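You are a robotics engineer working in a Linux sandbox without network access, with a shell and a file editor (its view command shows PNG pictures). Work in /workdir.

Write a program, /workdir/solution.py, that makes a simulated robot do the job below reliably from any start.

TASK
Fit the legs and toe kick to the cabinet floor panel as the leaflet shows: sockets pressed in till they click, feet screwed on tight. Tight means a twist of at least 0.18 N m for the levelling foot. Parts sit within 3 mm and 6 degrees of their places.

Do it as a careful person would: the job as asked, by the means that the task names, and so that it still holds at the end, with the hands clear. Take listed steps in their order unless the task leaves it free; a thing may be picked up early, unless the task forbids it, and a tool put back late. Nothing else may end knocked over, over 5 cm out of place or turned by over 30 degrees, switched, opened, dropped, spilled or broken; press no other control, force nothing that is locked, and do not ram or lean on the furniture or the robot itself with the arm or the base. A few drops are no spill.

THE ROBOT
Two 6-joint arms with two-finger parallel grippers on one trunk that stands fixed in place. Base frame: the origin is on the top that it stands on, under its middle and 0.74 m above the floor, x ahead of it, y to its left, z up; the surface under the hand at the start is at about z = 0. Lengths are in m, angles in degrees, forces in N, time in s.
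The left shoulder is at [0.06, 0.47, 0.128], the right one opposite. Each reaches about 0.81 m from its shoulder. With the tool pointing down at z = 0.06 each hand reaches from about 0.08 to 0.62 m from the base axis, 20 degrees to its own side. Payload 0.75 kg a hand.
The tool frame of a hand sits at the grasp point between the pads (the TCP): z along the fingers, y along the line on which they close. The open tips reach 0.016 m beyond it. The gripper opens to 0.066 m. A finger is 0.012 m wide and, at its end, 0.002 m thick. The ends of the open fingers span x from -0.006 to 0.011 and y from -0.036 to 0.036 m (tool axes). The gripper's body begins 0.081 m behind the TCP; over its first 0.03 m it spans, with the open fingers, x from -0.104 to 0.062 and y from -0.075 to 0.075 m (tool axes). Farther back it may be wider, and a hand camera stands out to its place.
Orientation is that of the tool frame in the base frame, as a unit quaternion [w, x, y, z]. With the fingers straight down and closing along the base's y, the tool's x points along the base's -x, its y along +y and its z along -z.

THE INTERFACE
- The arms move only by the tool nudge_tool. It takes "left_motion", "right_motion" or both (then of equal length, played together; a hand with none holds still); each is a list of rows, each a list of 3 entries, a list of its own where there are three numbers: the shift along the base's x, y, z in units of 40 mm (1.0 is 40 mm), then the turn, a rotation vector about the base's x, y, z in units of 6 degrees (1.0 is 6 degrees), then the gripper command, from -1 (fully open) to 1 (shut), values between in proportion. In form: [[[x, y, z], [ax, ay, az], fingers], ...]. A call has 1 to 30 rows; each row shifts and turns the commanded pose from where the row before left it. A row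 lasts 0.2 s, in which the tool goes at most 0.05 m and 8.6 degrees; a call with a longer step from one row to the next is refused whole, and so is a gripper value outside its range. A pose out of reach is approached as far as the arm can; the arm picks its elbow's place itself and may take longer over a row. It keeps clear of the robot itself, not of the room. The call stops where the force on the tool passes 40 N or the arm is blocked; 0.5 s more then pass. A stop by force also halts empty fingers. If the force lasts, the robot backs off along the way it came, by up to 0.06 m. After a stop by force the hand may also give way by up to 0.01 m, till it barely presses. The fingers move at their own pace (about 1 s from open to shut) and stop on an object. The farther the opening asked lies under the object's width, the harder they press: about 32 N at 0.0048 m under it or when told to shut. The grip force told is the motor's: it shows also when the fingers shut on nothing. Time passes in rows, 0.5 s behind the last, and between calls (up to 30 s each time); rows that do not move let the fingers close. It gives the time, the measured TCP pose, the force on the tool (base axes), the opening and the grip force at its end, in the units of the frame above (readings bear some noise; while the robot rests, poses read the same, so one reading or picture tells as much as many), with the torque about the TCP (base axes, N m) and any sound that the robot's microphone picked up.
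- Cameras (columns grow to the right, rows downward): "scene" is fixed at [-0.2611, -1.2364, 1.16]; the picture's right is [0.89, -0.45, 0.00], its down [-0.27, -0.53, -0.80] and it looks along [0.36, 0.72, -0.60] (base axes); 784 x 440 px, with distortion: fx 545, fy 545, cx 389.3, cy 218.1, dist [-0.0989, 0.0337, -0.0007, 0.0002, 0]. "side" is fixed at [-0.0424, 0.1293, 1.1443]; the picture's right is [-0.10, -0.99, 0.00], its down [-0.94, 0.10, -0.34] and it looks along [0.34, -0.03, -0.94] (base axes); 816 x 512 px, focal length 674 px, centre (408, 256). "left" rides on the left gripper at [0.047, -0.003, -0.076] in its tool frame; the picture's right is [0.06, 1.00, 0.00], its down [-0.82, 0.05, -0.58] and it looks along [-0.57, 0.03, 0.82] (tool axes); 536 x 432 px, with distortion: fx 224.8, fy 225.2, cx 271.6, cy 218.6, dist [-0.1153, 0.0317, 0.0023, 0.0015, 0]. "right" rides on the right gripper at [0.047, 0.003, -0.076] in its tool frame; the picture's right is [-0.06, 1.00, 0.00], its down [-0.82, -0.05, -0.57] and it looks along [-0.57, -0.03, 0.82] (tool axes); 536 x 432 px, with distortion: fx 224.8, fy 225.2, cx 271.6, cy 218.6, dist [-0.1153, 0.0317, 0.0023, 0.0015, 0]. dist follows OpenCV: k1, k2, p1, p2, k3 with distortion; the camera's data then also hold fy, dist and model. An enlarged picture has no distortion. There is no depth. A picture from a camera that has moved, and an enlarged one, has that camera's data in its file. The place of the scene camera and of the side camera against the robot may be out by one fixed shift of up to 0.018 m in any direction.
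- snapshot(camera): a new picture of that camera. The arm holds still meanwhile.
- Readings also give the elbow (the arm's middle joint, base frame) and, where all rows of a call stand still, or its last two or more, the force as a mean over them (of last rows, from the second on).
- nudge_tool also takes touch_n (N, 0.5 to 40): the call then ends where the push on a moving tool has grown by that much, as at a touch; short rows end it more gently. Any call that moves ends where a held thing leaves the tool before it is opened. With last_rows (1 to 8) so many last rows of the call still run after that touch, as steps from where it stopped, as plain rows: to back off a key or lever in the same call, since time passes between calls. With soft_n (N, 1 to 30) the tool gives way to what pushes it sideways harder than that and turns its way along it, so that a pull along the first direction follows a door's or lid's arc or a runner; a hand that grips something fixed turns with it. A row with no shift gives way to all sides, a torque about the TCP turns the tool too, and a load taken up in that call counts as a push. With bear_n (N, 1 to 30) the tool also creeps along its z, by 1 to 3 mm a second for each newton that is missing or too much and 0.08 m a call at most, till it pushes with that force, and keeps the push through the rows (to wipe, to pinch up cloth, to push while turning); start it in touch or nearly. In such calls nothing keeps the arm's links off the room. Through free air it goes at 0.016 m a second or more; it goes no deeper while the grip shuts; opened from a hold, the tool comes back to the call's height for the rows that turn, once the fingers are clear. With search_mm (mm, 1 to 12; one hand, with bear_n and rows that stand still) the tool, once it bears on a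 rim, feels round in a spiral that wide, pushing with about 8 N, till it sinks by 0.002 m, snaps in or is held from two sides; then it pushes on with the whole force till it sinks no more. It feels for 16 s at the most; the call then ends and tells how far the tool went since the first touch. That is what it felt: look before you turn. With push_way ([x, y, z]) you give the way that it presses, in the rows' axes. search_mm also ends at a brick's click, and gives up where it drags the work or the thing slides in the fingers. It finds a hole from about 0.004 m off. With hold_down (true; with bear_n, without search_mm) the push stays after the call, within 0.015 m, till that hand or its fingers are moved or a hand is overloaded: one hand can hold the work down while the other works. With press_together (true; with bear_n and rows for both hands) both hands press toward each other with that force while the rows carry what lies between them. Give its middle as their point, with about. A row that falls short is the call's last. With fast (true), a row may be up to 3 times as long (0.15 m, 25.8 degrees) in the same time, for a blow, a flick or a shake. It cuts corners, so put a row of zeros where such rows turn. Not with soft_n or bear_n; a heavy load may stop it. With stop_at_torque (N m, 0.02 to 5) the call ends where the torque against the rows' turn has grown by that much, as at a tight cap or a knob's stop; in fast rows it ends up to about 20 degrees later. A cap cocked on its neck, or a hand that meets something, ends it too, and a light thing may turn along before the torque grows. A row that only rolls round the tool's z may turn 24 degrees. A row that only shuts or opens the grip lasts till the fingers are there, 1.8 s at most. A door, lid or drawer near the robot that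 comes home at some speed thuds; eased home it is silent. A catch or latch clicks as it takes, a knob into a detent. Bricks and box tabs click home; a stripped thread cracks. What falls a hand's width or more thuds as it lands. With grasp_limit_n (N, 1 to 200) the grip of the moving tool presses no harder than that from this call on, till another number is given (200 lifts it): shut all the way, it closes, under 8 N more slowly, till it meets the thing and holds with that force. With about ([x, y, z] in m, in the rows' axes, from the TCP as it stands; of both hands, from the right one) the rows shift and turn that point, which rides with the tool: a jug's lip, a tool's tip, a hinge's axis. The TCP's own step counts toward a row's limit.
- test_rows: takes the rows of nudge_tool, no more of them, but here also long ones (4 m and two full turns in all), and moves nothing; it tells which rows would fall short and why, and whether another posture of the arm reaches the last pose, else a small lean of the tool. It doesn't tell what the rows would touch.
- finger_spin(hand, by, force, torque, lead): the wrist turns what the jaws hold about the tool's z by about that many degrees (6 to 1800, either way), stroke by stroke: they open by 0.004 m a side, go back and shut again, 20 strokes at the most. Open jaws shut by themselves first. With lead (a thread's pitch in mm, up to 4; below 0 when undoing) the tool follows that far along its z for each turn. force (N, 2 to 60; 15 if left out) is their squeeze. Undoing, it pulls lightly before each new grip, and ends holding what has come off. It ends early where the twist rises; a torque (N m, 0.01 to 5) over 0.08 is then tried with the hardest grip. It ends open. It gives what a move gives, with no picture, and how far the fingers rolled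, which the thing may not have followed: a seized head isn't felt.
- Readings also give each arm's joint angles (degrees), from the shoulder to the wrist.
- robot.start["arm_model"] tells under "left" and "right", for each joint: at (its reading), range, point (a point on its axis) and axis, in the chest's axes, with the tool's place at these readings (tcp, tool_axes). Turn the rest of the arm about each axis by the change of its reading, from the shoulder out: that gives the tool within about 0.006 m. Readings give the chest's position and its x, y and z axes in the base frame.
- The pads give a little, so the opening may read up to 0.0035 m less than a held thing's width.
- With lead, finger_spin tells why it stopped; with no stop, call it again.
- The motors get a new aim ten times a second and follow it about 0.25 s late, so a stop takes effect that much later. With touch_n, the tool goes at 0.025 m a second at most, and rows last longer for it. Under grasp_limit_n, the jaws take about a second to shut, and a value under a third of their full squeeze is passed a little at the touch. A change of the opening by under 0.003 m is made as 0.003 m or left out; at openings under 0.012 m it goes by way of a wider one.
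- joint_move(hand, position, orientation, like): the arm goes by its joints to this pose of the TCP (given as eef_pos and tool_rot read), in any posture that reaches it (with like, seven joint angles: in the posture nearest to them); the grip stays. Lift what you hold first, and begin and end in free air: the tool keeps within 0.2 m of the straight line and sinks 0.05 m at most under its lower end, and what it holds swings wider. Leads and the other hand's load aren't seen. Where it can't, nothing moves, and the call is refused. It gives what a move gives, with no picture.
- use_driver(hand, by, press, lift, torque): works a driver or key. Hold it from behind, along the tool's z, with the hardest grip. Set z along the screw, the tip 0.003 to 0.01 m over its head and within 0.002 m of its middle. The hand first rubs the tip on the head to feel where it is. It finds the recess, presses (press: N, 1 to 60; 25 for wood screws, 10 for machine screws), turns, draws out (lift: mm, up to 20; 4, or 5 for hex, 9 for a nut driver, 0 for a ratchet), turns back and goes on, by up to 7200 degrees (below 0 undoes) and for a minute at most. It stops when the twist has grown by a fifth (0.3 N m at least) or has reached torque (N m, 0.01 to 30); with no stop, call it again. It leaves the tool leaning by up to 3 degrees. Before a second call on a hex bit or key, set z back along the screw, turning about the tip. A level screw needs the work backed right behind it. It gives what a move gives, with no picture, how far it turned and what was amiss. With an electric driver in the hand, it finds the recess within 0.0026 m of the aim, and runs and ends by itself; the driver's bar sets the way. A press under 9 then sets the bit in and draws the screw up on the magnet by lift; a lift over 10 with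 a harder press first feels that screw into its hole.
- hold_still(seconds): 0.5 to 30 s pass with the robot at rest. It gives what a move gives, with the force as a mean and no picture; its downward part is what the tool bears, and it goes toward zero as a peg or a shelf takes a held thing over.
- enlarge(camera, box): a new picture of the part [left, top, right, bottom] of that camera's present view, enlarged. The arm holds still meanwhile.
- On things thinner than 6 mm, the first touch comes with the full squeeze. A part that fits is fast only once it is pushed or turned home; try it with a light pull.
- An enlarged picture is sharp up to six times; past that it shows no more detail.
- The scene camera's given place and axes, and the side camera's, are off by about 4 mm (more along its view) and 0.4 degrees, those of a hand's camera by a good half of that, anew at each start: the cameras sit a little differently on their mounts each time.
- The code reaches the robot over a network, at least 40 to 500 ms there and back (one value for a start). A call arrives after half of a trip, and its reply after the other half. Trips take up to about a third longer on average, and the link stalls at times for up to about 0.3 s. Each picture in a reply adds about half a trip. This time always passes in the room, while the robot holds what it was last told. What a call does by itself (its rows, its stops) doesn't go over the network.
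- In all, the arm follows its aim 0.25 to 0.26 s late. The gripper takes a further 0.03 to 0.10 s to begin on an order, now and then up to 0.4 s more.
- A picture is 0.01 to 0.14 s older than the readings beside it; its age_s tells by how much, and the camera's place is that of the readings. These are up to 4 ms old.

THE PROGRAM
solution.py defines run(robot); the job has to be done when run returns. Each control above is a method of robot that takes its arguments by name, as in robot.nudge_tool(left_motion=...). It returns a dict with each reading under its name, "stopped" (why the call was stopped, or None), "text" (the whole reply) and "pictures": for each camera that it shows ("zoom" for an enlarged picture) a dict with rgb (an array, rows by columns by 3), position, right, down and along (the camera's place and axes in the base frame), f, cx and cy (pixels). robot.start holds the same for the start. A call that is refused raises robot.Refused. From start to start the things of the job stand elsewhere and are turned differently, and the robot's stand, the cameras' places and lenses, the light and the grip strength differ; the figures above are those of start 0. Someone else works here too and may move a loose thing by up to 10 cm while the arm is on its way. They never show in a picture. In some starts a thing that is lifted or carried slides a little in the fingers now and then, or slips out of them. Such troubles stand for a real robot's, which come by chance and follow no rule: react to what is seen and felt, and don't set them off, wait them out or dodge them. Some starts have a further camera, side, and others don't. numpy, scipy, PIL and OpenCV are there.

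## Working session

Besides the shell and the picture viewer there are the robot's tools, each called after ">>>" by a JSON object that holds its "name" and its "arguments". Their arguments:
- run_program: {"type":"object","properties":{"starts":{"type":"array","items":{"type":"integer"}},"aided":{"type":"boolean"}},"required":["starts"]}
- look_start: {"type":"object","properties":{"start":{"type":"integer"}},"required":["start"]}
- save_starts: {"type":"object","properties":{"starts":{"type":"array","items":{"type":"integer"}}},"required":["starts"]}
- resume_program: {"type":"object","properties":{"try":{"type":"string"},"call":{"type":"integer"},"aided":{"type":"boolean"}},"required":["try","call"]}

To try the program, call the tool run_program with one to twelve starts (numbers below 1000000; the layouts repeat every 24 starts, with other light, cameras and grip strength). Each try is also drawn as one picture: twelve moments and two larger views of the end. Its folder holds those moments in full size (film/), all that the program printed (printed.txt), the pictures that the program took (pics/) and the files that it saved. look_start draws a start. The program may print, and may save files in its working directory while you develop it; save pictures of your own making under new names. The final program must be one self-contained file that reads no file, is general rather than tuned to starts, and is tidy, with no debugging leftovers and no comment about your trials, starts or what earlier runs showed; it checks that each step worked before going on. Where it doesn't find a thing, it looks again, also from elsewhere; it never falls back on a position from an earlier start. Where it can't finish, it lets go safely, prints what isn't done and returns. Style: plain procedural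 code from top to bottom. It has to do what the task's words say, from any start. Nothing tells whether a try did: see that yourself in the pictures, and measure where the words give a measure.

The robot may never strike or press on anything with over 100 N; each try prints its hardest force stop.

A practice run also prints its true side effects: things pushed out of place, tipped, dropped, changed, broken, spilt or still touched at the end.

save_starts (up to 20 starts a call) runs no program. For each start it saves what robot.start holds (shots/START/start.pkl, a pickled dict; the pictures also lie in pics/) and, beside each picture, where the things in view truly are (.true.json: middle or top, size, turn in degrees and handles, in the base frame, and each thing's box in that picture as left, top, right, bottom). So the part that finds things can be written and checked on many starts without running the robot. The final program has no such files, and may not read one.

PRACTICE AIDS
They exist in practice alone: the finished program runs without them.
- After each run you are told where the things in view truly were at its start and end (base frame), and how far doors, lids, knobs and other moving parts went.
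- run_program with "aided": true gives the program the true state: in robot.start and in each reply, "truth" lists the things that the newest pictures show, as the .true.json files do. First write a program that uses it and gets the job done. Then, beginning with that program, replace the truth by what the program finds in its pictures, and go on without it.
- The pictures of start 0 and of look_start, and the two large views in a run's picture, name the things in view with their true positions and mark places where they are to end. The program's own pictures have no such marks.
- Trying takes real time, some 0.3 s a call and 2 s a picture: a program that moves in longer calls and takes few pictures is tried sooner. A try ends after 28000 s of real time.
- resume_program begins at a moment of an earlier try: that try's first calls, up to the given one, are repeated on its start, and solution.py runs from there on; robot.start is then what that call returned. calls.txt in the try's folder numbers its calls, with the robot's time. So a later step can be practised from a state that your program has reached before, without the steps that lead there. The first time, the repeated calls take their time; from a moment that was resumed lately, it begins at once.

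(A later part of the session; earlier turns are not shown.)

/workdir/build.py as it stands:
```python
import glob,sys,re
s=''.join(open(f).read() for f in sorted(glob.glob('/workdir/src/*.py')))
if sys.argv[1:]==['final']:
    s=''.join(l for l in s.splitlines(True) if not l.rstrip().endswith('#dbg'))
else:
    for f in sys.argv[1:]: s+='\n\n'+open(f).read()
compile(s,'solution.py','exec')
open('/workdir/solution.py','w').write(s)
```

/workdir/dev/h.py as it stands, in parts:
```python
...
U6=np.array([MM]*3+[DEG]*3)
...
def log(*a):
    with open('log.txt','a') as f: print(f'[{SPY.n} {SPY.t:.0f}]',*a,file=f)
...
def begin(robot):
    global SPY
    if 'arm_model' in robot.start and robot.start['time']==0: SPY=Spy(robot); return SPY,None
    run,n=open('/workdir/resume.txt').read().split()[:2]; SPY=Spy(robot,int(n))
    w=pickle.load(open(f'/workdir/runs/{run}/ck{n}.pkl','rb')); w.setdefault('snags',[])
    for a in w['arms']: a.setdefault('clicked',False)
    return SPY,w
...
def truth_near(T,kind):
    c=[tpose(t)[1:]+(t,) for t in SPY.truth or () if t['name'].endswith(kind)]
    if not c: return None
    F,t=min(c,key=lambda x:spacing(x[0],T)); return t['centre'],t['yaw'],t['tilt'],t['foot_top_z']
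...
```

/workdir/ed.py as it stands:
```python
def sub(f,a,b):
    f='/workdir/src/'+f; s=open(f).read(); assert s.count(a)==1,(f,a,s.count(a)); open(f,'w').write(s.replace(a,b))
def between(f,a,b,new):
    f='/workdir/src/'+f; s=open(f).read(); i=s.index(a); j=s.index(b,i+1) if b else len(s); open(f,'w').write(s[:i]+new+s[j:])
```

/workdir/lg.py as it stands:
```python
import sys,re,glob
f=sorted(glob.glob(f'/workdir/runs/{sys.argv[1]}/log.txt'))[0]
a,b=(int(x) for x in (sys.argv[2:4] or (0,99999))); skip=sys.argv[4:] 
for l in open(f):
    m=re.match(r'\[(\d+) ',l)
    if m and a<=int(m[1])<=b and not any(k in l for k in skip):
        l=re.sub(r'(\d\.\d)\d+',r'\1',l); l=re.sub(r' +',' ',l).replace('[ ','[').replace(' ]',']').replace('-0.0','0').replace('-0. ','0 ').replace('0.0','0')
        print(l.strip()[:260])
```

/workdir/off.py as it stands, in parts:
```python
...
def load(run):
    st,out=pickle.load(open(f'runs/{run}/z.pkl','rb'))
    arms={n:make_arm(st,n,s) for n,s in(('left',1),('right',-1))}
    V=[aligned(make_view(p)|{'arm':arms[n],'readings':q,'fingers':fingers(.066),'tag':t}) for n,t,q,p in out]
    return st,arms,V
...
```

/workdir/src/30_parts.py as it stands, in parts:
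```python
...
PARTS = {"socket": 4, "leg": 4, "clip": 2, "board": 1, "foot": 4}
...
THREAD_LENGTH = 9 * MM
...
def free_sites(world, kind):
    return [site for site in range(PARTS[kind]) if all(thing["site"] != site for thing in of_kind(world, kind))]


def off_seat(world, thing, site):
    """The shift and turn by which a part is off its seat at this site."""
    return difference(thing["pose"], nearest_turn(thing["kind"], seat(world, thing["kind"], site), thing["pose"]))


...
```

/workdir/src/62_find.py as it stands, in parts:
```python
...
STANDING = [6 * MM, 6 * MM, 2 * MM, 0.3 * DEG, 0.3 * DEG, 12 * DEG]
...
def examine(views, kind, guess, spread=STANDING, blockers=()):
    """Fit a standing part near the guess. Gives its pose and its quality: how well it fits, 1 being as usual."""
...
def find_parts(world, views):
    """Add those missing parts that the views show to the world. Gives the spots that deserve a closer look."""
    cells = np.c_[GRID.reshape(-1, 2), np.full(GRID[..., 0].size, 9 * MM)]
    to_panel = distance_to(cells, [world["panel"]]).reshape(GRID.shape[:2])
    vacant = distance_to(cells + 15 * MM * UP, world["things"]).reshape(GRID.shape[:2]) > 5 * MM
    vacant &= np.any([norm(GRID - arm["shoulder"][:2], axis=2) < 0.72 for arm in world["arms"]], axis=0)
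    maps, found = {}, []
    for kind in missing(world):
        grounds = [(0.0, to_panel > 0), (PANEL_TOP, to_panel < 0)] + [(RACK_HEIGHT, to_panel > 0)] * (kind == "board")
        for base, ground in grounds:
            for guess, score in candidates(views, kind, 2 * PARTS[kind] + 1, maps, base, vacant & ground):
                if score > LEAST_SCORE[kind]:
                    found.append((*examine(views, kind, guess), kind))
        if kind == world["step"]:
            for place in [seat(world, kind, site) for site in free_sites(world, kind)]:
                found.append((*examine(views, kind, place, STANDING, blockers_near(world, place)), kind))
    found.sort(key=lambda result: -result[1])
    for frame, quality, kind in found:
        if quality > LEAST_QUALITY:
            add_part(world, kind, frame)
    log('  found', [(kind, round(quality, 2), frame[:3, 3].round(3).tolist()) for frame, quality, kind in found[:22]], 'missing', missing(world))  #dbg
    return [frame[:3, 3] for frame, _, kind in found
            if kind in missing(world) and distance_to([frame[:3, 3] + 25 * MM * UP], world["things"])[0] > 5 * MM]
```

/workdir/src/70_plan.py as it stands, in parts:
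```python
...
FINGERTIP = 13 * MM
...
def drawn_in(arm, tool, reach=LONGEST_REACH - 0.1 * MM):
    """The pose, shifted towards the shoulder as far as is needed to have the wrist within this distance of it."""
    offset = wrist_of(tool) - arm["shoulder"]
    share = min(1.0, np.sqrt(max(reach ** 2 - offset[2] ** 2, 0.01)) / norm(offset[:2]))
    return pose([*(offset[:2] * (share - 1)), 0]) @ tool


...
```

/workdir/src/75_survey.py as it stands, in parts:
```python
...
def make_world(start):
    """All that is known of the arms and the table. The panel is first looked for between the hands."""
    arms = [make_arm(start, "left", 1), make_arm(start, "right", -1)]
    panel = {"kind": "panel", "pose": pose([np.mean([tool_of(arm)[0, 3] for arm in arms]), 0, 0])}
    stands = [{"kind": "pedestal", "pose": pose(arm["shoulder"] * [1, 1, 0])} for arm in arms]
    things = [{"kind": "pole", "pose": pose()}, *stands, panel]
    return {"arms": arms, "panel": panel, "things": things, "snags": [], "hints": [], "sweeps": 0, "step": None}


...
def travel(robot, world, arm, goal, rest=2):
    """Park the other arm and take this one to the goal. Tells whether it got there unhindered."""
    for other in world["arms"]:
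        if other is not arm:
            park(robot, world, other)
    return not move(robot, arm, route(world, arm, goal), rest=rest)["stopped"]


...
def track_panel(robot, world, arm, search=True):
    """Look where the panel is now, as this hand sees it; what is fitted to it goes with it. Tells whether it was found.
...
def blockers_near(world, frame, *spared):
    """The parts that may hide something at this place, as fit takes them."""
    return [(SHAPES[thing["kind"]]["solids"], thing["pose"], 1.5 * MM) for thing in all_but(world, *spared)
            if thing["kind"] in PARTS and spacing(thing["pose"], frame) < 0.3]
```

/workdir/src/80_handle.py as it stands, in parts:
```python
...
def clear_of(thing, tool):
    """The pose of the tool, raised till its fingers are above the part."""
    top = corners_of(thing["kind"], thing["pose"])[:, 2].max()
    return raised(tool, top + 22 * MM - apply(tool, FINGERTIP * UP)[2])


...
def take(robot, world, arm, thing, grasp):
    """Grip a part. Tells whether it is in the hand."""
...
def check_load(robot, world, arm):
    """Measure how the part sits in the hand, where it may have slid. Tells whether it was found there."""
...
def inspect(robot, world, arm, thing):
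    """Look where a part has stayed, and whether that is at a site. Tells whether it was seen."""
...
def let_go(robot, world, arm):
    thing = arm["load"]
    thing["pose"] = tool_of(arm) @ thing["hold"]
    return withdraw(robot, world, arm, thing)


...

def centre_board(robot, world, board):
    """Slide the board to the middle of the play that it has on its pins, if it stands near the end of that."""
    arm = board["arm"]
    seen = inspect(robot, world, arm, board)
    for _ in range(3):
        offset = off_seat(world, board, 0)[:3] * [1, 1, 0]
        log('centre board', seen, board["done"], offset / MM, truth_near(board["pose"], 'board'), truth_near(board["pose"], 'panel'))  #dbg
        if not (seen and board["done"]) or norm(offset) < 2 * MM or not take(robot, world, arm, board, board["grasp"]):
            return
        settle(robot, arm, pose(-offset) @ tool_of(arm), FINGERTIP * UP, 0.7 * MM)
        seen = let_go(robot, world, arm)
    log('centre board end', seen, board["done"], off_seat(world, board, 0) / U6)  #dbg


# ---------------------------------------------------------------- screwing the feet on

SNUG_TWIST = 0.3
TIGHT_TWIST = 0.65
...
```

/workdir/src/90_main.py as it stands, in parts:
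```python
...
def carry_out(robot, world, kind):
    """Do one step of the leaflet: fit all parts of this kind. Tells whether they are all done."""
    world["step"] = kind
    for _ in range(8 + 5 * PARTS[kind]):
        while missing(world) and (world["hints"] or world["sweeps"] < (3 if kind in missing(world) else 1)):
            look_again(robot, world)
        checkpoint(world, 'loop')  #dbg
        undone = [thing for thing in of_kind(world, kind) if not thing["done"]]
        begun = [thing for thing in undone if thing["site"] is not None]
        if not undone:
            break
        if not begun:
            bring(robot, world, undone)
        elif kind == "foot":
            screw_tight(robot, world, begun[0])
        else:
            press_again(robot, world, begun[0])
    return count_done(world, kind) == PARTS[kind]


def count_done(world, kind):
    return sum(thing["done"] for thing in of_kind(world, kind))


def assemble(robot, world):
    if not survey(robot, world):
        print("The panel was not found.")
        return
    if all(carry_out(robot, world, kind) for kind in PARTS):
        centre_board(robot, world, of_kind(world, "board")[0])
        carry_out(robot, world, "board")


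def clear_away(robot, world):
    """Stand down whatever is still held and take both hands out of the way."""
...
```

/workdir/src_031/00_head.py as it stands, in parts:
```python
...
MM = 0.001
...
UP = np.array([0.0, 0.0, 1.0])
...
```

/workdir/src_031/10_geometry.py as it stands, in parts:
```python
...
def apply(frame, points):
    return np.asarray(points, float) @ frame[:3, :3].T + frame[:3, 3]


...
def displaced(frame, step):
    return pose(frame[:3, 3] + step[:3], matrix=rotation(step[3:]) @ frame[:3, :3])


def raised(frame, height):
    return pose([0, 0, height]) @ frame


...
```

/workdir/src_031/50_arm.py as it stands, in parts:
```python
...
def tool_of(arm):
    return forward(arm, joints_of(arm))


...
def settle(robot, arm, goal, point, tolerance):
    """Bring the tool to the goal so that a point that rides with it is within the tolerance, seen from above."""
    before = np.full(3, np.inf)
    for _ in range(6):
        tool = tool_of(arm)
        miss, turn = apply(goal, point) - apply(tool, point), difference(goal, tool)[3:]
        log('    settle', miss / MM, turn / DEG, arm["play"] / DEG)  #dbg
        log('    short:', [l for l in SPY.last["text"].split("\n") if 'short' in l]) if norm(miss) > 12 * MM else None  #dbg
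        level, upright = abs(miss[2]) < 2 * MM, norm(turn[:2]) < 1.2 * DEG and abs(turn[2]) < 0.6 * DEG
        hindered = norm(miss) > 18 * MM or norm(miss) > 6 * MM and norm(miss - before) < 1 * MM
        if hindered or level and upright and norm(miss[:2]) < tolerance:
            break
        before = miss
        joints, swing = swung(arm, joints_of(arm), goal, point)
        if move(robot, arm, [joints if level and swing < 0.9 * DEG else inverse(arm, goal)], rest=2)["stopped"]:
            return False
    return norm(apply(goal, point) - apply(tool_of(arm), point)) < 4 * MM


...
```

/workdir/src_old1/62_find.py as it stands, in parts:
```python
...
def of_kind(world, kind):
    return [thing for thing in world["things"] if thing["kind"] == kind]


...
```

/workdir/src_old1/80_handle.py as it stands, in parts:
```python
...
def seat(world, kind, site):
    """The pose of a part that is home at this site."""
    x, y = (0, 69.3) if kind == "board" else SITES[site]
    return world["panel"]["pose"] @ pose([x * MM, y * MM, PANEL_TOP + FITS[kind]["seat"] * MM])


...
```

```bash
cd /workdir; python lg.py 034_start80 680 740 checkpoint | cut -c1-220; echo; python lg.py 034_start72 730 770 checkpoint | cut -c1-220; echo;  python lg.py 034_start76 683 720 checkpoint | cut -c1-220
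```

```text
[682 1264] left foot 0.6 [0.9 -1.1 0.2 0 -0.1 -0.] 0.6
[683 1264] panel True 0.9 0.6 [0 -0.1 0.3 0 0 0]
[683 1264] screwed True 1088 0.2 True None
[685 1269] across 1.1 [-3.1 0.2 2.6 0.7 0 0] [1.2 1.0 1.0 1.1 1.2 1.2 1.2 1.1 1.2]
[686 1269] panel True 0.9 0.6 [0.2 0 -0.4 0 0 0.1]
[686 1269] centre board True True [-0.5 2.8 0.] None None
[688 1273] across 0.8 [0.1 0.2 1.1 0 0 0] [0.8 0.6 0.6 0.8 0.7 0.7 0.8 0.8 0.8]
[690 1276] across 1.2 [4.4 2.1 -3.5 0.2 0.1 0] [1.1 0.9 0.9 1.2 1.2 1.2 1.1 1.2 1.2]
[692 1281] seen board 0.6 [-1.2 -0.7 0.5 0 0 0.2] 0.6
[694 1284] settle [-0.2 0.8 -10.3] [0.2 0.4 -0.1] [0.1 0.5 0.3 0 0 -0.1]
[695 1285] settle [-0.2 -1.9 1.8] [0 0 -0.2] [-0.1 0.5 -0.3 0 0 -0.2]
[696 1287] settle [-0.8 -0.4 5.5] [0.3 0.1 -0.2] [-0.1 0.4 -0.3 0 0 -0.2]
[697 1288] settle [1.1 -1.2 0.4] [-0.2 -0.6 0] [0.3 0.5 -0.3 0 0 -0.1]
[698 1289] settle [-0.5 1.1 1.9] [0 0 0.2] [0.1 0.3 -0.2 0 0 -0.1]
[699 1291] settle [-0.3 1.1 2.1] [0 0 0.2] [0.1 0.3 -0.2 0 0 0.2]
[700 1292] lost board [0.4 0 0]
[700 1292] look again at [0.4 0 0.]
[707 1312] found [('board', np.float64(1.3), [0.4, 0, 0]), ('board', np.float64(0.1), [0.4, 0.1, 0]), ('board', np.float64(0.1), [0.1, 0, 0]), ('board', np.float64(0.1), [0.5, 0, 0])] missing []
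[709 1321] across 1.3 [2.4 0.4 -0.9 0.1 0 0] [1.2 0.9 0.9 1.3 1.2 1.2 1.2 1.2 1.2]
[711 1326] seen board 0.6 [-1.1 0.6 1.8 0 0 0.1] 0.6
[712 1328] settle [0.2 2.3 -2.7] [-0.2 0.2 0.5] [0 -0.5 0.3 0 0 0.2]
[713 1329] settle [1.5 1.7 1.4] [0 0.3 -0.1] [-0.3 -0.3 -0.2 0 0 -0.2]
[714 1330] settle [1.1 -1.4 1.4] [-0.7 0.3 -0.1] [-0.2 -0.3 -0.2 0 0 -0.2]
[715 1332] settle [0.2 -0.1 0.9] [-0.3 0.6 -0.1] [-0.2 -0.3 -0.2 0 0 -0.2]
[716 1333] gap 15.5 [0.1 0 -0.7 0.2 -0.6 0.2]
[717 1333] panel False 1.1 0.9 [0.1 -0.2 -0.5 0 0 -0.1]
[719 1336] in held [0.2 -0.4 1.3 -0.1 -0.3 0] [6.6 -7.5 12.5] [-0.3 0.9 1.1 0.2 -0.5 0] 7.6
[720 1337] in held [0 -0.4 1.3 -0.1 -0.4 0] [3.4 -4.5 12.3] [-0.4 2.0 0.3 0.2 0.9 -0.1] 7.0
[721 1339] in held [-0.4 0 1.3 0.1 0 0] [-8.3 8.3 14.6] [-0.5 2.6 0.7 0.1 -0.1 -0.1] 7.2
[722 1340] in held [-0.4 0 1.3 0.1 0 0] [3.1 -4.1 21.8] [-0.5 2.8 1.0 0.1 -0.1 -0.1] 3.6
[723 1341] in held [-0.3 0 1.4 0 0 0] [2.8 -3.7 20.7] [-0.6 2.6 1.1 0.1 0 -0.1] -1.0
[724 1343] inserted board True True 1.4 misses 0 force 18
[728 1350] across 1.2 [0.6 3.3 -2.9 0.5 -0.3 -0.1] [1.1 0.9 0.9 1.0 1.2 1.1 1.1 1.1 1.1]
[729 1350] panel True 0.9 0.6 [0.9 0 0.2 0 0 0.1]
[729 1350] seated board 0 True [1.4 -0.7 -1.8 0 0 -0.1] None

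[732 1396] left foot 0.6 [0.9 0 0.2 0 0 -0.] 0.6
[733 1396] panel True 1.0 0.6 [0.1 -0.1 0 -0.1 0 0]
[733 1396] screwed True 1088 0.7 True None
[735 1400] across 0.7 [0 -0.3 2.1 -1. 0 0] [0.5 0.6 0.5 0.6 0.7 0.6 0.7 0.7 0.7]
[737 1403] across 0.7 [0.1 -0.5 1.7 -0.9 0.1 0.1] [0.6 0.6 0.6 0.7 0.7 0.6 0.7 0.7 0.7]
[737 1403] lost board [0.4 0.1 0]
[737 1403] centre board False True [0. 0 0.] None None
[737 1403] look again at [0.4 0.1 0.]
[744 1420] found [('board', np.float64(1.3), [0.4, 0.1, 0]), ('board', np.float64(1.3), [0.4, 0.1, 0]), ('board', np.float64(1.2), [0.4, 0.1, 0]), ('board', np.float64(1.1), [0.4, 0, 0])] missing []
[746 1429] across 1.3 [-0.2 0.7 -1.6 0.1 0 0] [1. 0.9 1.0 1.3 1.3 1.3 1.3 1.2 1.2]
[748 1434] seen board 0.5 [-0.6 0.8 0. 0 0 0.3] 0.5
[749 1436] settle [2.8 1.8 1.9] [0 0.1 0.2] [0 0.5 0.3 0 0 0]
[750 1437] settle [0.8 0.6 -0.4] [-0.1 -0.3 -0.1] [-0.3 0.3 0 0 0 -0.2]
[751 1438] gap 15.6 [-0.5 -0.6 0.4 0.1 0.3 0.1]
[752 1438] panel False 1.0 0.7 [1.0 -0.4 1.2 0 0 0]
[754 1441] in held [-0.9 0.9 -2.5 -0.1 -0.2 0.3] [4.3 -3.1 12.7] [-0.1 1. 0.9 0 -0.6 -0.3] 6.8
[755 1442] inserted board True True -2.5 misses 0 force 10
[759 1450] across 1.3 [1.0 0.9 0.2 0.1 0.1 -0.2] [1.2 1. 1.0 1.1 1.3 1.1 1.3 1.3 1.3]
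[760 1450] panel True 0.9 0.4 [0.3 0.6 -1.4 0 -0.1 -0.2]
[760 1450] seated board 0 True [-0.7 -0.4 -0.5 0 0.1 0.4] None

[685 1309] across 1.3 [2.2 0.8 -0.3 0.4 -0.1 -0.2] [1. 0.9 1.0 1.0 1.3 1.2 1.0 1. 0.9]
[686 1309] panel True 0.9 0.7 [0 0.7 0.2 0 0 0]
[686 1309] centre board True True [2.1 -0.3 -0.] None None
[688 1313] across 1.2 [0.5 0.3 0.3 0.2 0 -0.1] [1.0 1. 1.0 1.2 1.2 1.2 1. 0.9 0.9]
[690 1318] seen board 0.7 [-0.5 0.3 -0.2 0 0 0.1] 0.7
[692 1321] settle [0.8 0 -4.1] [0.5 0. -0.1] [0.3 0.5 0.3 0 0 0]
[693 1322] settle [-0.4 -0.8 0] [0 0.1 0] [0.3 0.5 -0.3 0 0 -0.2]
[694 1324] gap 15.5 [0 0 -0.1 0 -0.1 0]
[694 1324] settle [-2.1 0.3 0.] [0. 0. 0.] [0.3 0.5 -0.3 0 0 -0.2]
[695 1325] settle [-2. 0.5 0.1] [0 -0.1 0] [0.3 0.4 -0.2 0 0 -0.1]
[696 1326] settle [-0.8 0.2 0] [0 -0.5 0] [0.3 0.4 -0.1 0 0 -0.2]
[697 1328] settle [0.4 0 0] [-0.3 -0.9 0] [0.2 0.2 0.1 0 0 -0.1]
[701 1335] across 1.3 [0.7 0.6 -0.1 0.5 -0.1 0] [1.0 1.0 1.0 1.0 1.3 1.3 1.0 1. 1.0]
[702 1335] panel True 0.9 0.6 [0 -0.1 0.1 0 0 0]
[702 1335] centre board True True [-0.7 1.1 -0.] None None
```

```bash
cd /workdir; ls runs/034_start76 | grep -v -E '^ck|^o[0-9]'; ls runs/034_start76/film; tail -5 runs/034_start76/calls.txt | cut -c1-300; cat runs/034_start76/printed.txt | head; ls runs | grep -v start
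```

```text
calls.txt
film
film.png
log.txt
moves.pkl
pics
printed.txt
solution.py
00_0s.png
01_41s.png
02_89s.png
03_161s.png
04_228s.png
05_315s.png
06_442s.png
07_611s.png
08_799s.png
09_990s.png
10_1161s.png
11_1344s.png
701 1335.4 s enlarge
702 1336.0 s enlarge
703 1337.3 s nudge_tool
704 1343.2 s nudge_tool
705 1344.1 s nudge_tool
```

View /workdir/runs/034_start76/film.png

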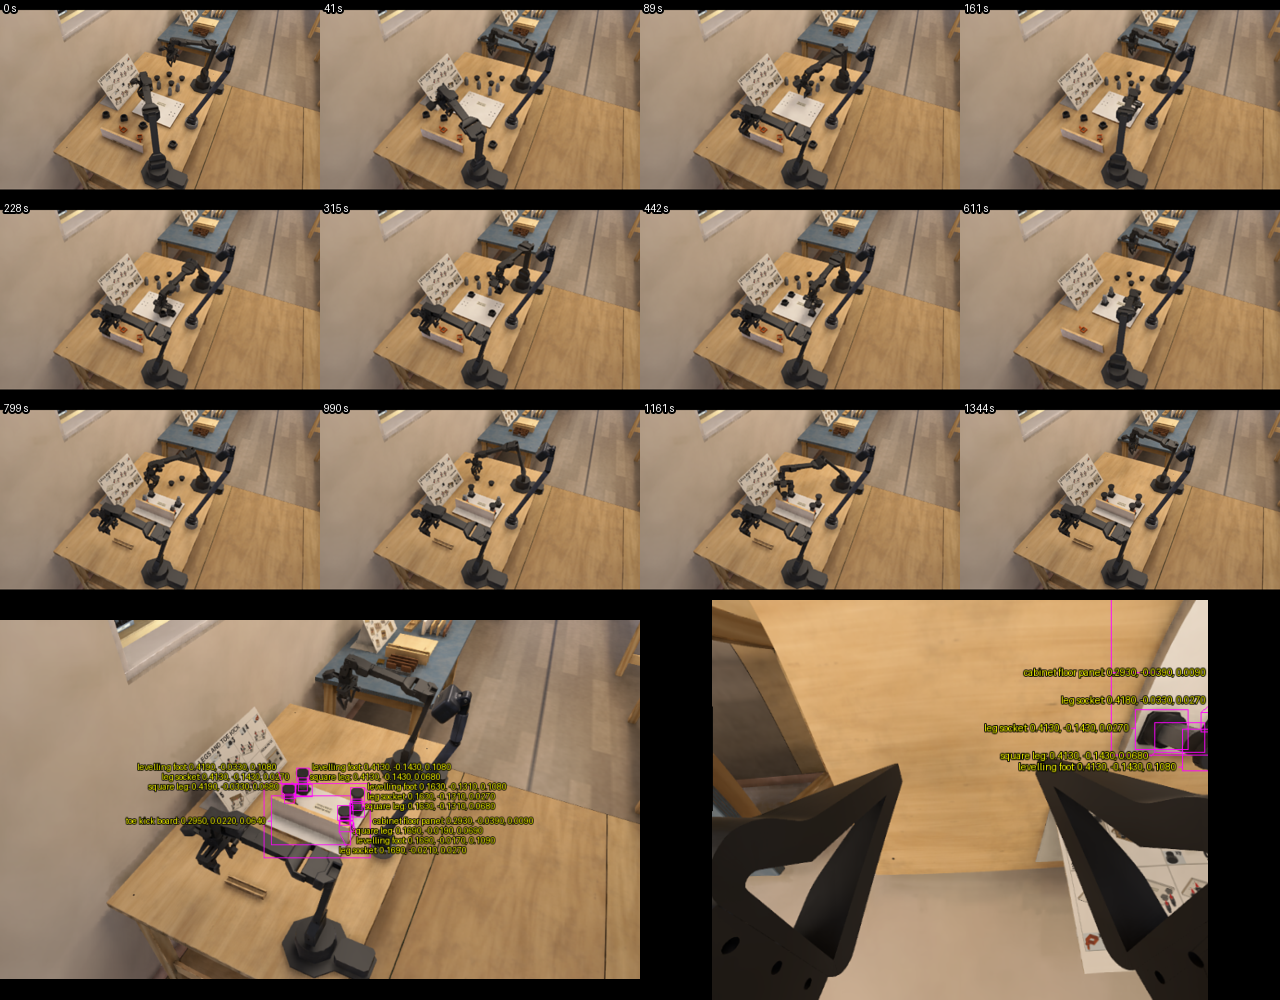

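```bash
cd /workdir; ls start0/pics; cat start0/pics/000_scene.json | head -30; ls shots | head -30; python -c "
import json,glob
f=glob.glob('shots/0/pics/*side.true.json')+glob.glob('shots/0/*side*.true.json')
print(f)
print(json.dumps(json.load(open(f[0])))[:2500])"
```

```text
000_left.json
000_left.png
000_right.json
000_right.png
000_scene.json
000_scene.png
000_side.json
000_side.png
{"position": [-0.2611, -1.2364, 1.16], "right": [0.8911, -0.4537, 0.0], "down": [-0.2701, -0.5304, -0.8036], "along": [0.3646, 0.7161, -0.5952], "f": 545.0, "cx": 389.3, "cy": 218.1, "fy": 545.0, "dist": [-0.0989, 0.0337, -0.0007, 0.0002, 0], "model": "radial", "age_s": 0.091}0
1
10
1003
11
12
123456
13
14
15
16
17
18
19
2
20
2004
21
22
23
234567
24
3
3005
345678
4
40006
456789
49
5
['shots/0/pics/000_side.true.json']
{"time_s": 0.0, "things": [{"name": "cabinet floor panel", "centre": [0.369, 0.125, 0.009], "size": [0.34, 0.28, 0.018], "yaw": -89.0, "tilt": 0, "foot_top_z": [0.0, 0.018], "box": [287, 169, 491, 340]}, {"name": "square leg", "centre": [0.474, -0.389, 0.044], "size": [0.03, 0.03, 0.088], "yaw": 87.0, "tilt": 0, "foot_top_z": [0.0, 0.088], "box": [641, 146, 672, 181]}, {"name": "square leg", "centre": [0.435, -0.194, 0.044], "size": [0.03, 0.03, 0.088], "yaw": 23.0, "tilt": 0, "foot_top_z": [0.0, 0.088]}, {"name": "square leg", "centre": [0.373, -0.256, 0.044], "size": [0.03, 0.03, 0.088], "yaw": 166.0, "tilt": 0, "foot_top_z": [0.0, 0.088], "box": [583, 206, 611, 239]}, {"name": "square leg", "centre": [0.404, -0.138, 0.044], "size": [0.03, 0.03, 0.088], "yaw": -123.0, "tilt": 0, "foot_top_z": [0.0, 0.088], "box": [515, 202, 541, 230]}, {"name": "toe kick clip", "centre": [0.239, 0.338, 0.015], "size": [0.04, 0.065, 0.03], "yaw": 88.0, "tilt": 0, "foot_top_z": [0.0, 0.03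], "box": [257, 315, 282, 354]}, {"name": "toe kick clip", "centre": [0.411, 0.355, 0.015], "size": [0.04, 0.065, 0.03], "yaw": 173.0, "tilt": 0, "foot_top_z": [0.0, 0.03], "box": [243, 237, 275, 255]}, {"name": "toe kick board", "centre": [0.38, 0.52, 0.056], "size": [0.34, 0.036, 0.092], "yaw": 0.0, "tilt": 0, "foot_top_z": [0.01, 0.102], "box": [132, 160, 168, 345]}, {"name": "leg socket", "centre": [0.317, 0.447, 0.018], "size": [0.056, 0.056, 0.035], "yaw": 94.0, "tilt": 0, "foot_top_z": [0.0, 0.035], "box": [195, 283, 223, 315]}, {"name": "levelling foot", "centre": [0.25, -0.284, 0.018], "size": [0.053, 0.053, 0.036], "yaw": -42.0, "tilt": 0, "foot_top_z": [0.0, 0.036], "box": [608, 272, 641, 304]}, {"name": "leg socket", "centre": [0.152, 0.285, 0.018], "size": [0.056, 0.056, 0.035], "yaw": -23.0, "tilt": 0, "foot_top_z": [0.0, 0.035], "box": [282, 361, 322, 401]}, {"name": "levelling foot", "centre": [0.144, -0.105, 0.018], "size": [0.053, 0.053, 0.036], "yaw": 14.0, "tilt": 0, "foot_top_z": [0.0, 0.036], "box": [517, 343, 550, 376]}, {"name": "leg socket", "centre": [0.491, 0.372, 0.018], "size": [0.056, 0.056, 0.035], "yaw": -91.0, "tilt": 0, "foot_top_z": [0.0, 0.035], "box": [228, 185, 251, 205]}, {"name": "levelling foot", "centre": [0.446, -0.32, 0.018], "size": [0.053, 0.053, 0.036], "yaw": -141.0, "tilt": 0, "foot_top_z": [0.0, 0.036]}, {"name": "leg socket", "centre": [0.379, 0.631, 0.018], "size": [0.056, 0.056, 0.035], "yaw": 95.0, "tilt": 0, "foot_top_z": [0.0, 0.035],
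```

```bash
cd /workdir; cp -r src src_034; cat ed.py; cat > e.py <<'EOF'
from ed import *
between('src/80_handle.py','def centre_board(','''

# ---------------------------------------------------------------- screwing''','''def centre(robot, world, thing):
    """Look whether a fitted part stands near the end of its play, and if so bring it back to the middle.

    Tells whether it was seen in its place and left alone.
    """
    arm, grasp = thing["arm"], thing["grasp"]
    if thing["kind"] != "board":
        travel(robot, world, arm, drawn_in(arm, clear_of(thing, thing["pose"] @ grasp["tool"])), rest=3)
    if not (inspect(robot, world, arm, thing) and thing["done"]):
        return False
    log('centre', thing["kind"], thing["site"], off_seat(world, thing, thing["site"]) / U6, truth_near(thing["pose"], thing["kind"]), truth_near(thing["pose"], 'socket'))  #dbg
    if norm(off_seat(world, thing, thing["site"])[:2]) < 2 * MM:
        return True
    if take(robot, world, arm, thing, grasp):
        if check_load(robot, world, arm):
            track_panel(robot, world, arm, search=False)
            log('  held', off_seat(world, thing, thing["site"]) / U6)  #dbg
            place = displaced(thing["pose"], -off_seat(world, thing, thing["site"]) * [1, 1, 0, 0, 0, 1])
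            settle(robot, arm, place @ inv(thing["hold"]), FINGERTIP * UP, 0.7 * MM)
        let_go(robot, world, arm)
    return False
''')
sub('src/90_main.py','''    if all(carry_out(robot, world, kind) for kind in PARTS):
        centre_board(robot, world, of_kind(world, "board")[0])
        carry_out(robot, world, "board")
''','''    finish(robot, world)
''')
sub('src/90_main.py','''def assemble(''','''def finish(robot, world):
    """Do the steps in their order. Screwing may leave a leg leaning or the board aside, so these are then trued up."""
    for checks_left in (3, 2, 1, 0):
        if not all(carry_out(robot, world, kind) for kind in PARTS) or not checks_left:
            break
        if all([centre(robot, world, thing) for thing in of_kind(world, "foot") + of_kind(world, "board")]):
            break


def assemble(''')
sub('src/90_main.py','world["step"] = kind','world["begun"].add(kind)')
sub('src/75_survey.py','"step": None}','"begun": set()}')
sub('src/62_find.py','''        if kind == world["step"]:
            for place in [seat(world, kind, site) for site in free_sites(world, kind)]:
                found.append((*examine(views, kind, place, STANDING, blockers_near(world, place)), kind))
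''','''        seats = [seat(world, kind, site) for site in free_sites(world, kind) if kind in world["begun"]]
        for place in seats + [raised(place, -THREAD_LENGTH) for place in seats if kind == "foot"]:
            found.append((*examine(views, kind, place, STANDING, blockers_near(world, place)), kind))
''')
sub('src/50_arm.py','''    return norm(apply(goal, point) - apply(tool_of(arm), point)) < 4 * MM''','''    miss = apply(goal, point) - apply(tool_of(arm), point)
    return norm(miss[:2]) < 4 * MM and abs(miss[2]) < 6 * MM''')
EOF
python e.py; cat > dev/m.py <<'EOF'
_run=run
def run(robot):
    robot,world=begin(robot)
    if world is None: return _run(robot)
    kinds=list(PARTS)
    if 'step' in world: world['begun']=set(kinds[:kinds.index(world['step'])+1])
    finish(robot,world)
    clear_away(robot,world)
    log('END',[count_done(world,k) for k in PARTS])
EOF
python build.py dev/h.py dev/m.py; sed -n '/^def centre/,/^SNUG/p' src/80_handle.py | tail -12; ls runs/034_start76/ck68* runs/034_start80/ck68*; echo "034_start76 682" > resume.txt
```

```text
def sub(f,a,b):
    f='/workdir/src/'+f; s=open(f).read(); assert s.count(a)==1,(f,a,s.count(a)); open(f,'w').write(s.replace(a,b))
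def between(f,a,b,new):
    f='/workdir/src/'+f; s=open(f).read(); i=s.index(a); j=s.index(b,i+1) if b else len(s); open(f,'w').write(s[:i]+new+s[j:])
        offset = off_seat(world, board, 0)[:3] * [1, 1, 0]
        log('centre board', seen, board["done"], offset / MM, truth_near(board["pose"], 'board'), truth_near(board["pose"], 'panel'))  #dbg
        if not (seen and board["done"]) or norm(offset) < 2 * MM or not take(robot, world, arm, board, board["grasp"]):
            return
        settle(robot, arm, pose(-offset) @ tool_of(arm), FINGERTIP * UP, 0.7 * MM)
        seen = let_go(robot, world, arm)
    log('centre board end', seen, board["done"], off_seat(world, board, 0) / U6)  #dbg


# ---------------------------------------------------------------- screwing the feet on

SNUG_TWIST = 0.3
runs/034_start76/ck682.pkl
runs/034_start80/ck683.pklTraceback (most recent call last):
  File "/workdir/e.py", line 2, in <module>
    between('src/80_handle.py','def centre_board(','''
    ~~~~~~~^^^^^^^^^^^^^^^^^^^^^^^^^^^^^^^^^^^^^^^^^^^
    
    
    ...<20 lines>...
        return False
        ^^^^^^^^^^^^
    ''')
    ^^^^
  File "/workdir/ed.py", line 4, in between
    f='/workdir/src/'+f; s=open(f).read(); i=s.index(a); j=s.index(b,i+1) if b else len(s); open(f,'w').write(s[:i]+new+s[j:])
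                           ~~~~^^^
FileNotFoundError: [Errno 2] No such file or directory: '/workdir/src/src/80_handle.py'
```

```bash
cd /workdir; sed -i "s#'src/#'#g" e.py; python e.py; python build.py dev/h.py dev/m.py; sed -n '/^def centre/,/^SNUG/p' src/80_handle.py | tail -12; grep -n 'step"' src/*.py
```

```text
        if check_load(robot, world, arm):
            track_panel(robot, world, arm, search=False)
            log('  held', off_seat(world, thing, thing["site"]) / U6)  #dbg
            place = displaced(thing["pose"], -off_seat(world, thing, thing["site"]) * [1, 1, 0, 0, 0, 1])
            settle(robot, arm, place @ inv(thing["hold"]), FINGERTIP * UP, 0.7 * MM)
        let_go(robot, world, arm)
    return False


# ---------------------------------------------------------------- screwing the feet on

SNUG_TWIST = 0.3
```

>>> {"name": "resume_program", "arguments": {"try": "034_start76", "call": 682, "aided": true}}

```text
start 76: the program ran to its end; ended at 1411 s after 59 calls; force stops 0; side effects: none; picture: runs/035_start76/film.png
truly, at the start (base frame, m): cabinet floor panel middle [0.294, -0.039, 0.009], turned -3.0 degrees; square leg middle [0.401, -0.267, 0.044], turned -18.0 degrees; square leg middle [0.238, -0.307, 0.044], turned -111.0 degrees; square leg middle [0.281, -0.234, 0.044], turned -143.0 degrees; square leg middle [0.527, -0.267, 0.044], turned 162.0 degrees; toe kick clip middle [0.292, 0.288, 0.015], turned 33.0 degrees; toe kick clip middle [0.453, 0.268, 0.015], turned -103.0 degrees; toe kick board middle [0.38, 0.37, 0.056], turned 0.0 degrees; leg socket middle [0.323, 0.178, 0.018], turned 62.0 degrees; levelling foot middle [0.257, -0.465, 0.018], turned 34.0 degrees; leg socket middle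 [0.053, 0.241, 0.018], turned -7.0 degrees; levelling foot middle [0.388, -0.471, 0.018], turned -106.0 degrees; leg socket middle [0.494, 0.176, 0.018], turned -142.0 degrees; levelling foot middle [0.469, -0.37, 0.018], turned 83.0 degrees; leg socket middle [0.641, 0.209, 0.018], turned -47.0 degrees; levelling foot middle [0.319, -0.359, 0.018], turned -150.0 degrees
truly, at the end (base frame, m): cabinet floor panel middle [0.293, -0.039, 0.009], turned -3.0 degrees; square leg middle [0.413, -0.143, 0.068], turned -4.0 degrees; square leg middle [0.163, -0.131, 0.068], turned -94.0 degrees; square leg middle [0.169, -0.021, 0.068], turned -94.0 degrees; square leg middle [0.419, -0.033, 0.068], turned -93.0 degrees; toe kick clip middle [0.169, -0.008, 0.059], turned -2.0 degrees; toe kick clip middle [0.419, -0.02, 0.059], turned -2.0 degrees; toe kick board middle [0.295, 0.02, 0.064], turned -3.0 degrees; leg socket middle [0.413, -0.143, 0.027], turned -3.0 degrees; levelling foot middle [0.169, -0.021, 0.108], turned 121.0 degrees; leg socket middle [0.169, -0.021, 0.027], turned -3.0 degrees; levelling foot middle [0.413, -0.143, 0.108], turned -64.0 degrees; leg socket middle [0.163, -0.131, 0.027], turned 177.0 degrees; levelling foot middle [0.163, -0.131, 0.108], turned 170.0 degrees; leg socket middle [0.418, -0.033, 0.027], turned -93.0 degrees; levelling foot middle [0.418, -0.033, 0.108], turned -150.0 degrees
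```

```bash
cd /workdir; grep -vE 'checkpoint' runs/035_start76/log.txt | cut -c1-260 | sed 's/  */ /g'
```

```text
[685 1308] left foot 0.73 [ 0.33 0.7 0.03 -0. 0.02 0. ] 0.73 ([0.169, -0.021, 0.108], 120.0, 0, [0.09, 0.126])
[686 1308] panel True 1.0 0.7 [ 0.5 0.64 0.19 0.13 0.09 -0.12]
[686 1308] centre foot 0 [-0.12 -0.76 -9.68 -0.08 -0.07 0. ] ([0.169, -0.021, 0.108], 120.0, 0, [0.09, 0.126]) ([0.169, -0.021, 0.027], -3.0, 0, [0.009, 0.044])
[689 1319] left foot 0.7 [-0.4 -0.06 0.17 -0.18 -0.11 -0. ] 0.7 ([0.418, -0.033, 0.108], -151.0, 0, [0.09, 0.126])
[690 1319] panel True 1.0 0.64 [-0.14 -0.47 0.08 -0.08 -0.08 0.02]
[690 1319] centre foot 1 [-0.39 0.64 -8.91 -0. 0. 0. ] ([0.418, -0.033, 0.108], -151.0, 0, [0.09, 0.126]) ([0.418, -0.033, 0.027], -93.0, 0, [0.009, 0.044])
[692 1322] left foot 0.69 [-0.02 -0.07 0.46 -0.11 -0.13 0. ] 0.69 ([0.413, -0.143, 0.108], -64.0, 0, [0.09, 0.126])
[693 1322] panel True 0.99 0.7 [-0.01 -0.05 0.07 -0.01 0.06 -0.08]
[693 1322] centre foot 3 [-0.64 0.59 -8.37 0.01 -0.05 -0. ] ([0.413, -0.143, 0.108], -64.0, 0, [0.09, 0.126]) ([0.413, -0.143, 0.027], -3.0, 0, [0.009, 0.044])
[695 1327] left foot 0.71 [-0.1 -0.36 -0.47 0.12 -0.14 0. ] 0.71 ([0.163, -0.131, 0.108], 170.0, 0, [0.09, 0.127])
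[696 1327] panel True 0.99 0.76 [-0.07 -0.24 -0.22 0.02 -0.07 0.05]
[696 1327] centre foot 2 [-0.52 0.45 -9.13 -0.01 0.01 0. ] ([0.163, -0.131, 0.108], 170.0, 0, [0.09, 0.127]) ([0.163, -0.131, 0.027], 177.0, 0, [0.009, 0.044])
[699 1338] across 1.31 [ 1.8 0.73 -0.45 0.39 -0.1 -0.15] [1. 0.99 1.03 1.04 1.31 1.31 1.02 1.02 1. ] ([0.298, 0.02, 0.064], -3.0, 0, [0.018, 0.11])
[700 1338] panel True 0.93 0.7 [-0.42 0.68 0.27 0.03 0.07 0.05]
[700 1338] centre board 0 [ 2.2 -0.35 -0.76 -0.04 -0.06 -0.2 ] ([0.298, 0.02, 0.064], -3.0, 0, [0.018, 0.11]) ([0.418, -0.033, 0.027], -93.0, 0, [0.009, 0.044])
[702 1341] across 1.26 [ 0.27 0.56 0.32 0.25 0.02 -0.12] [0.98 0.98 1. 1.26 1.26 1.26 0.98 0.97 0.93] ([0.298, 0.02, 0.064], -3.0, 0, [0.018, 0.11])
[704 1346] seen board 0.73 [ 1.13 0.24 -0.09 0.06 0.02 0.12] 0.73 ([0.298, 0.02, 0.064], -3.0, 0, [0.018, 0.11])
[706 1349] settle [-0.03 0.28 -3.08] [ 0.41 0.28 -0.2 ] [ 0.23 0.55 0.38 0.09 -0.07 -0.05]
[707 1350] settle [ 0.28 0.41 -0.77] [ 0.2 0.16 -0.17] [ 0.16 0.55 -0.38 0.09 0.07 -0.2 ]
[708 1352] gap 15.5 [-0.03 -1.27 -0.51 -0.13 -0.11 0.16]
[709 1352] load board 0.66 [-0.96 0.45 -0.32 -0.16 -0.2 -0.05] 0.66 ([0.298, 0.021, 0.064], -3.0, 0, [0.018, 0.11])
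[710 1352] panel False 1.0 0.74 [ 0.51 0.37 0.03 -0.05 -0.08 0.13]
[710 1352] held [ 2.69 -0.13 -0.56 -0.18 -0.26 -0.36]
[710 1352] settle [-2.68 0.13 0. ] [ 0. -0. 0.36] [ 0.16 0.55 -0.38 0.09 0.07 -0.2 ]
[711 1354] settle [-1.82 0.32 0.1 ] [ 0.19 -0.38 0.24] [ 0.24 0.55 -0.38 0.09 0.07 0.2 ]
[712 1355] settle [ 1.07 -0.07 0.18] [ 0.12 -1.2 -0. ] [ 0.26 0.55 -0.38 -0.09 -0.05 0.2 ]
[713 1356] settle [ 1.03 -0.62 0.25] [ 0.25 -0.27 -0.08] [ 0.3 -0.26 -0.15 -0.09 0.07 0.2 ]
[714 1358] settle [ 0.93 -0.85 0.14] [ 0.15 -0.09 0.03] [ 0.23 -0.23 -0.19 -0.05 -0.07 -0.2 ]
[715 1359] settle [ 0.88 -0.96 0.16] [ 0.09 -0.02 0.07] [ 0.21 -0.22 -0.2 -0.09 -0.07 0.2 ]
[720 1368] across 1.18 [-1.13 -0.53 0. 0.29 -0.14 0.2 ] [0.86 0.85 0.87 1.18 1.18 1.11 0.86 0.84 0.82] ([0.295, 0.02, 0.064], -3.0, 0, [0.018, 0.11])
[721 1368] panel True 0.93 0.69 [-0.43 -0.14 -0.05 0.05 0.02 -0.1 ]
[723 1372] left foot 0.73 [0.51 0.14 0.1 0.01 0.04 0. ] 0.73 ([0.169, -0.021, 0.108], 121.0, 0, [0.09, 0.126])
[724 1372] panel True 1.0 0.71 [ 0.33 -0.27 -0.06 -0.03 0.05 -0.02]
[724 1372] centre foot 0 [-0.01 -0.45 -9.62 -0.02 -0.04 -0. ] ([0.169, -0.021, 0.108], 121.0, 0, [0.09, 0.126]) ([0.169, -0.021, 0.027], -3.0, 0, [0.009, 0.044])
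[727 1383] left foot 0.71 [ 0. -0.29 0.02 -0.21 -0.16 -0. ] 0.71 ([0.418, -0.033, 0.108], -150.0, 0, [0.09, 0.126])
[728 1383] panel True 1.0 0.68 [-0.32 -0.52 0.17 -0.02 -0.12 0.07]
[728 1383] centre foot 1 [ 0.13 0.69 -9.31 0.01 0.07 -0. ] ([0.418, -0.033, 0.108], -150.0, 0, [0.09, 0.126]) ([0.418, -0.033, 0.027], -93.0, 0, [0.009, 0.044])
[730 1386] left foot 0.7 [ 0.45 -0.43 -0.39 -0.11 -0.06 0. ] 0.7 ([0.413, -0.143, 0.108], -64.0, 0, [0.09, 0.126])
[731 1386] panel True 0.99 0.72 [ 0.31 -0.22 0.14 -0.02 0.03 -0.07]
[731 1386] centre foot 3 [-0.41 0.49 -8.9 0.03 0.05 0. ] ([0.413, -0.143, 0.108], -64.0, 0, [0.09, 0.126]) ([0.413, -0.143, 0.027], -3.0, 0, [0.009, 0.044])
[733 1391] left foot 0.68 [-0.09 0.15 -0.75 0.02 -0.16 0. ] 0.68 ([0.163, -0.131, 0.108], 170.0, 0, [0.09, 0.127])
[734 1391] panel True 1.01 0.77 [ 0.02 0.17 -0.62 0.07 -0. -0.03]
[734 1391] centre foot 2 [-0.58 0.47 -9.15 -0.03 0.05 0. ] ([0.163, -0.131, 0.108], 170.0, 0, [0.09, 0.127]) ([0.163, -0.131, 0.027], 177.0, 0, [0.009, 0.044])
[737 1402] across 1.17 [ 0.08 0.8 0.54 0.25 0.02 -0.07] [0.89 0.89 0.89 0.92 1.17 1.04 0.88 0.86 0.84] ([0.295, 0.02, 0.064], -3.0, 0, [0.018, 0.11])
[738 1402] panel True 0.94 0.71 [-0.3 0.58 0.3 0.01 0.06 0.02]
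[738 1402] centre board 0 [-0.76 -0.49 -0.56 -0.05 -0.01 0.14] ([0.295, 0.02, 0.064], -3.0, 0, [0.018, 0.11]) ([0.169, -0.021, 0.027], -3.0, 0, [0.009, 0.044])
[741 1411] END [np.int64(4), np.int64(4), np.int64(2), np.int64(1), np.int64(4)]
```

```bash
cd /workdir; ls runs/034_start76/ck70* runs/034_start80/ck72*; sed -i "s/    if 'step' in world: world\['begun'\]=.*/    if 'step' in world: world['begun']=set(kinds)/" dev/m.py; python build.py dev/h.py dev/m.py; echo "034_start76 702" > resume.txt
```

```text
runs/034_start76/ck702.pkl
runs/034_start80/ck729.pkl
```

>>> {"name": "resume_program", "arguments": {"try": "034_start76", "call": 702, "aided": true}}

```text
start 76: the program ran to its end; ended at 1431 s after 54 calls; force stops 0; side effects: none; picture: runs/036_start76/film.png
truly, at the start (base frame, m): cabinet floor panel middle [0.294, -0.039, 0.009], turned -3.0 degrees; square leg middle [0.401, -0.267, 0.044], turned -18.0 degrees; square leg middle [0.238, -0.307, 0.044], turned -111.0 degrees; square leg middle [0.281, -0.234, 0.044], turned -143.0 degrees; square leg middle [0.527, -0.267, 0.044], turned 162.0 degrees; toe kick clip middle [0.292, 0.288, 0.015], turned 33.0 degrees; toe kick clip middle [0.453, 0.268, 0.015], turned -103.0 degrees; toe kick board middle [0.38, 0.37, 0.056], turned 0.0 degrees; leg socket middle [0.323, 0.178, 0.018], turned 62.0 degrees; levelling foot middle [0.257, -0.465, 0.018], turned 34.0 degrees; leg socket middle [0.053, 0.241, 0.018], turned -7.0 degrees; levelling foot middle [0.388, -0.471, 0.018], turned -106.0 degrees; leg socket middle [0.494, 0.176, 0.018], turned -142.0 degrees; levelling foot middle [0.469, -0.37, 0.018], turned 83.0 degrees; leg socket middle [0.641, 0.209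, 0.018], turned -47.0 degrees; levelling foot middle [0.319, -0.359, 0.018], turned -150.0 degrees
truly, at the end (base frame, m): cabinet floor panel middle [0.293, -0.039, 0.009], turned -3.0 degrees; square leg middle [0.413, -0.143, 0.068], turned -4.0 degrees; square leg middle [0.163, -0.131, 0.068], turned -94.0 degrees; square leg middle [0.168, -0.02, 0.068], turned -93.0 degrees; square leg middle [0.419, -0.033, 0.068], turned -93.0 degrees; toe kick clip middle [0.168, -0.007, 0.059], turned -3.0 degrees; toe kick clip middle [0.419, -0.02, 0.059], turned -2.0 degrees; toe kick board middle [0.295, 0.022, 0.064], turned -3.0 degrees; leg socket middle [0.413, -0.143, 0.027], turned -3.0 degrees; levelling foot middle [0.167, -0.02, 0.108], turned 122.0 degrees; leg socket middle [0.169, -0.021, 0.027], turned -3.0 degrees; levelling foot middle [0.413, -0.143, 0.108], turned -63.0 degrees; leg socket middle [0.163, -0.131, 0.027], turned 177.0 degrees; levelling foot middle [0.163, -0.131, 0.108], turned 170.0 degrees; leg socket middle [0.418, -0.033, 0.027], turned -93.0 degrees; levelling foot middle [0.419, -0.033, 0.108], turned -150.0 degrees
```

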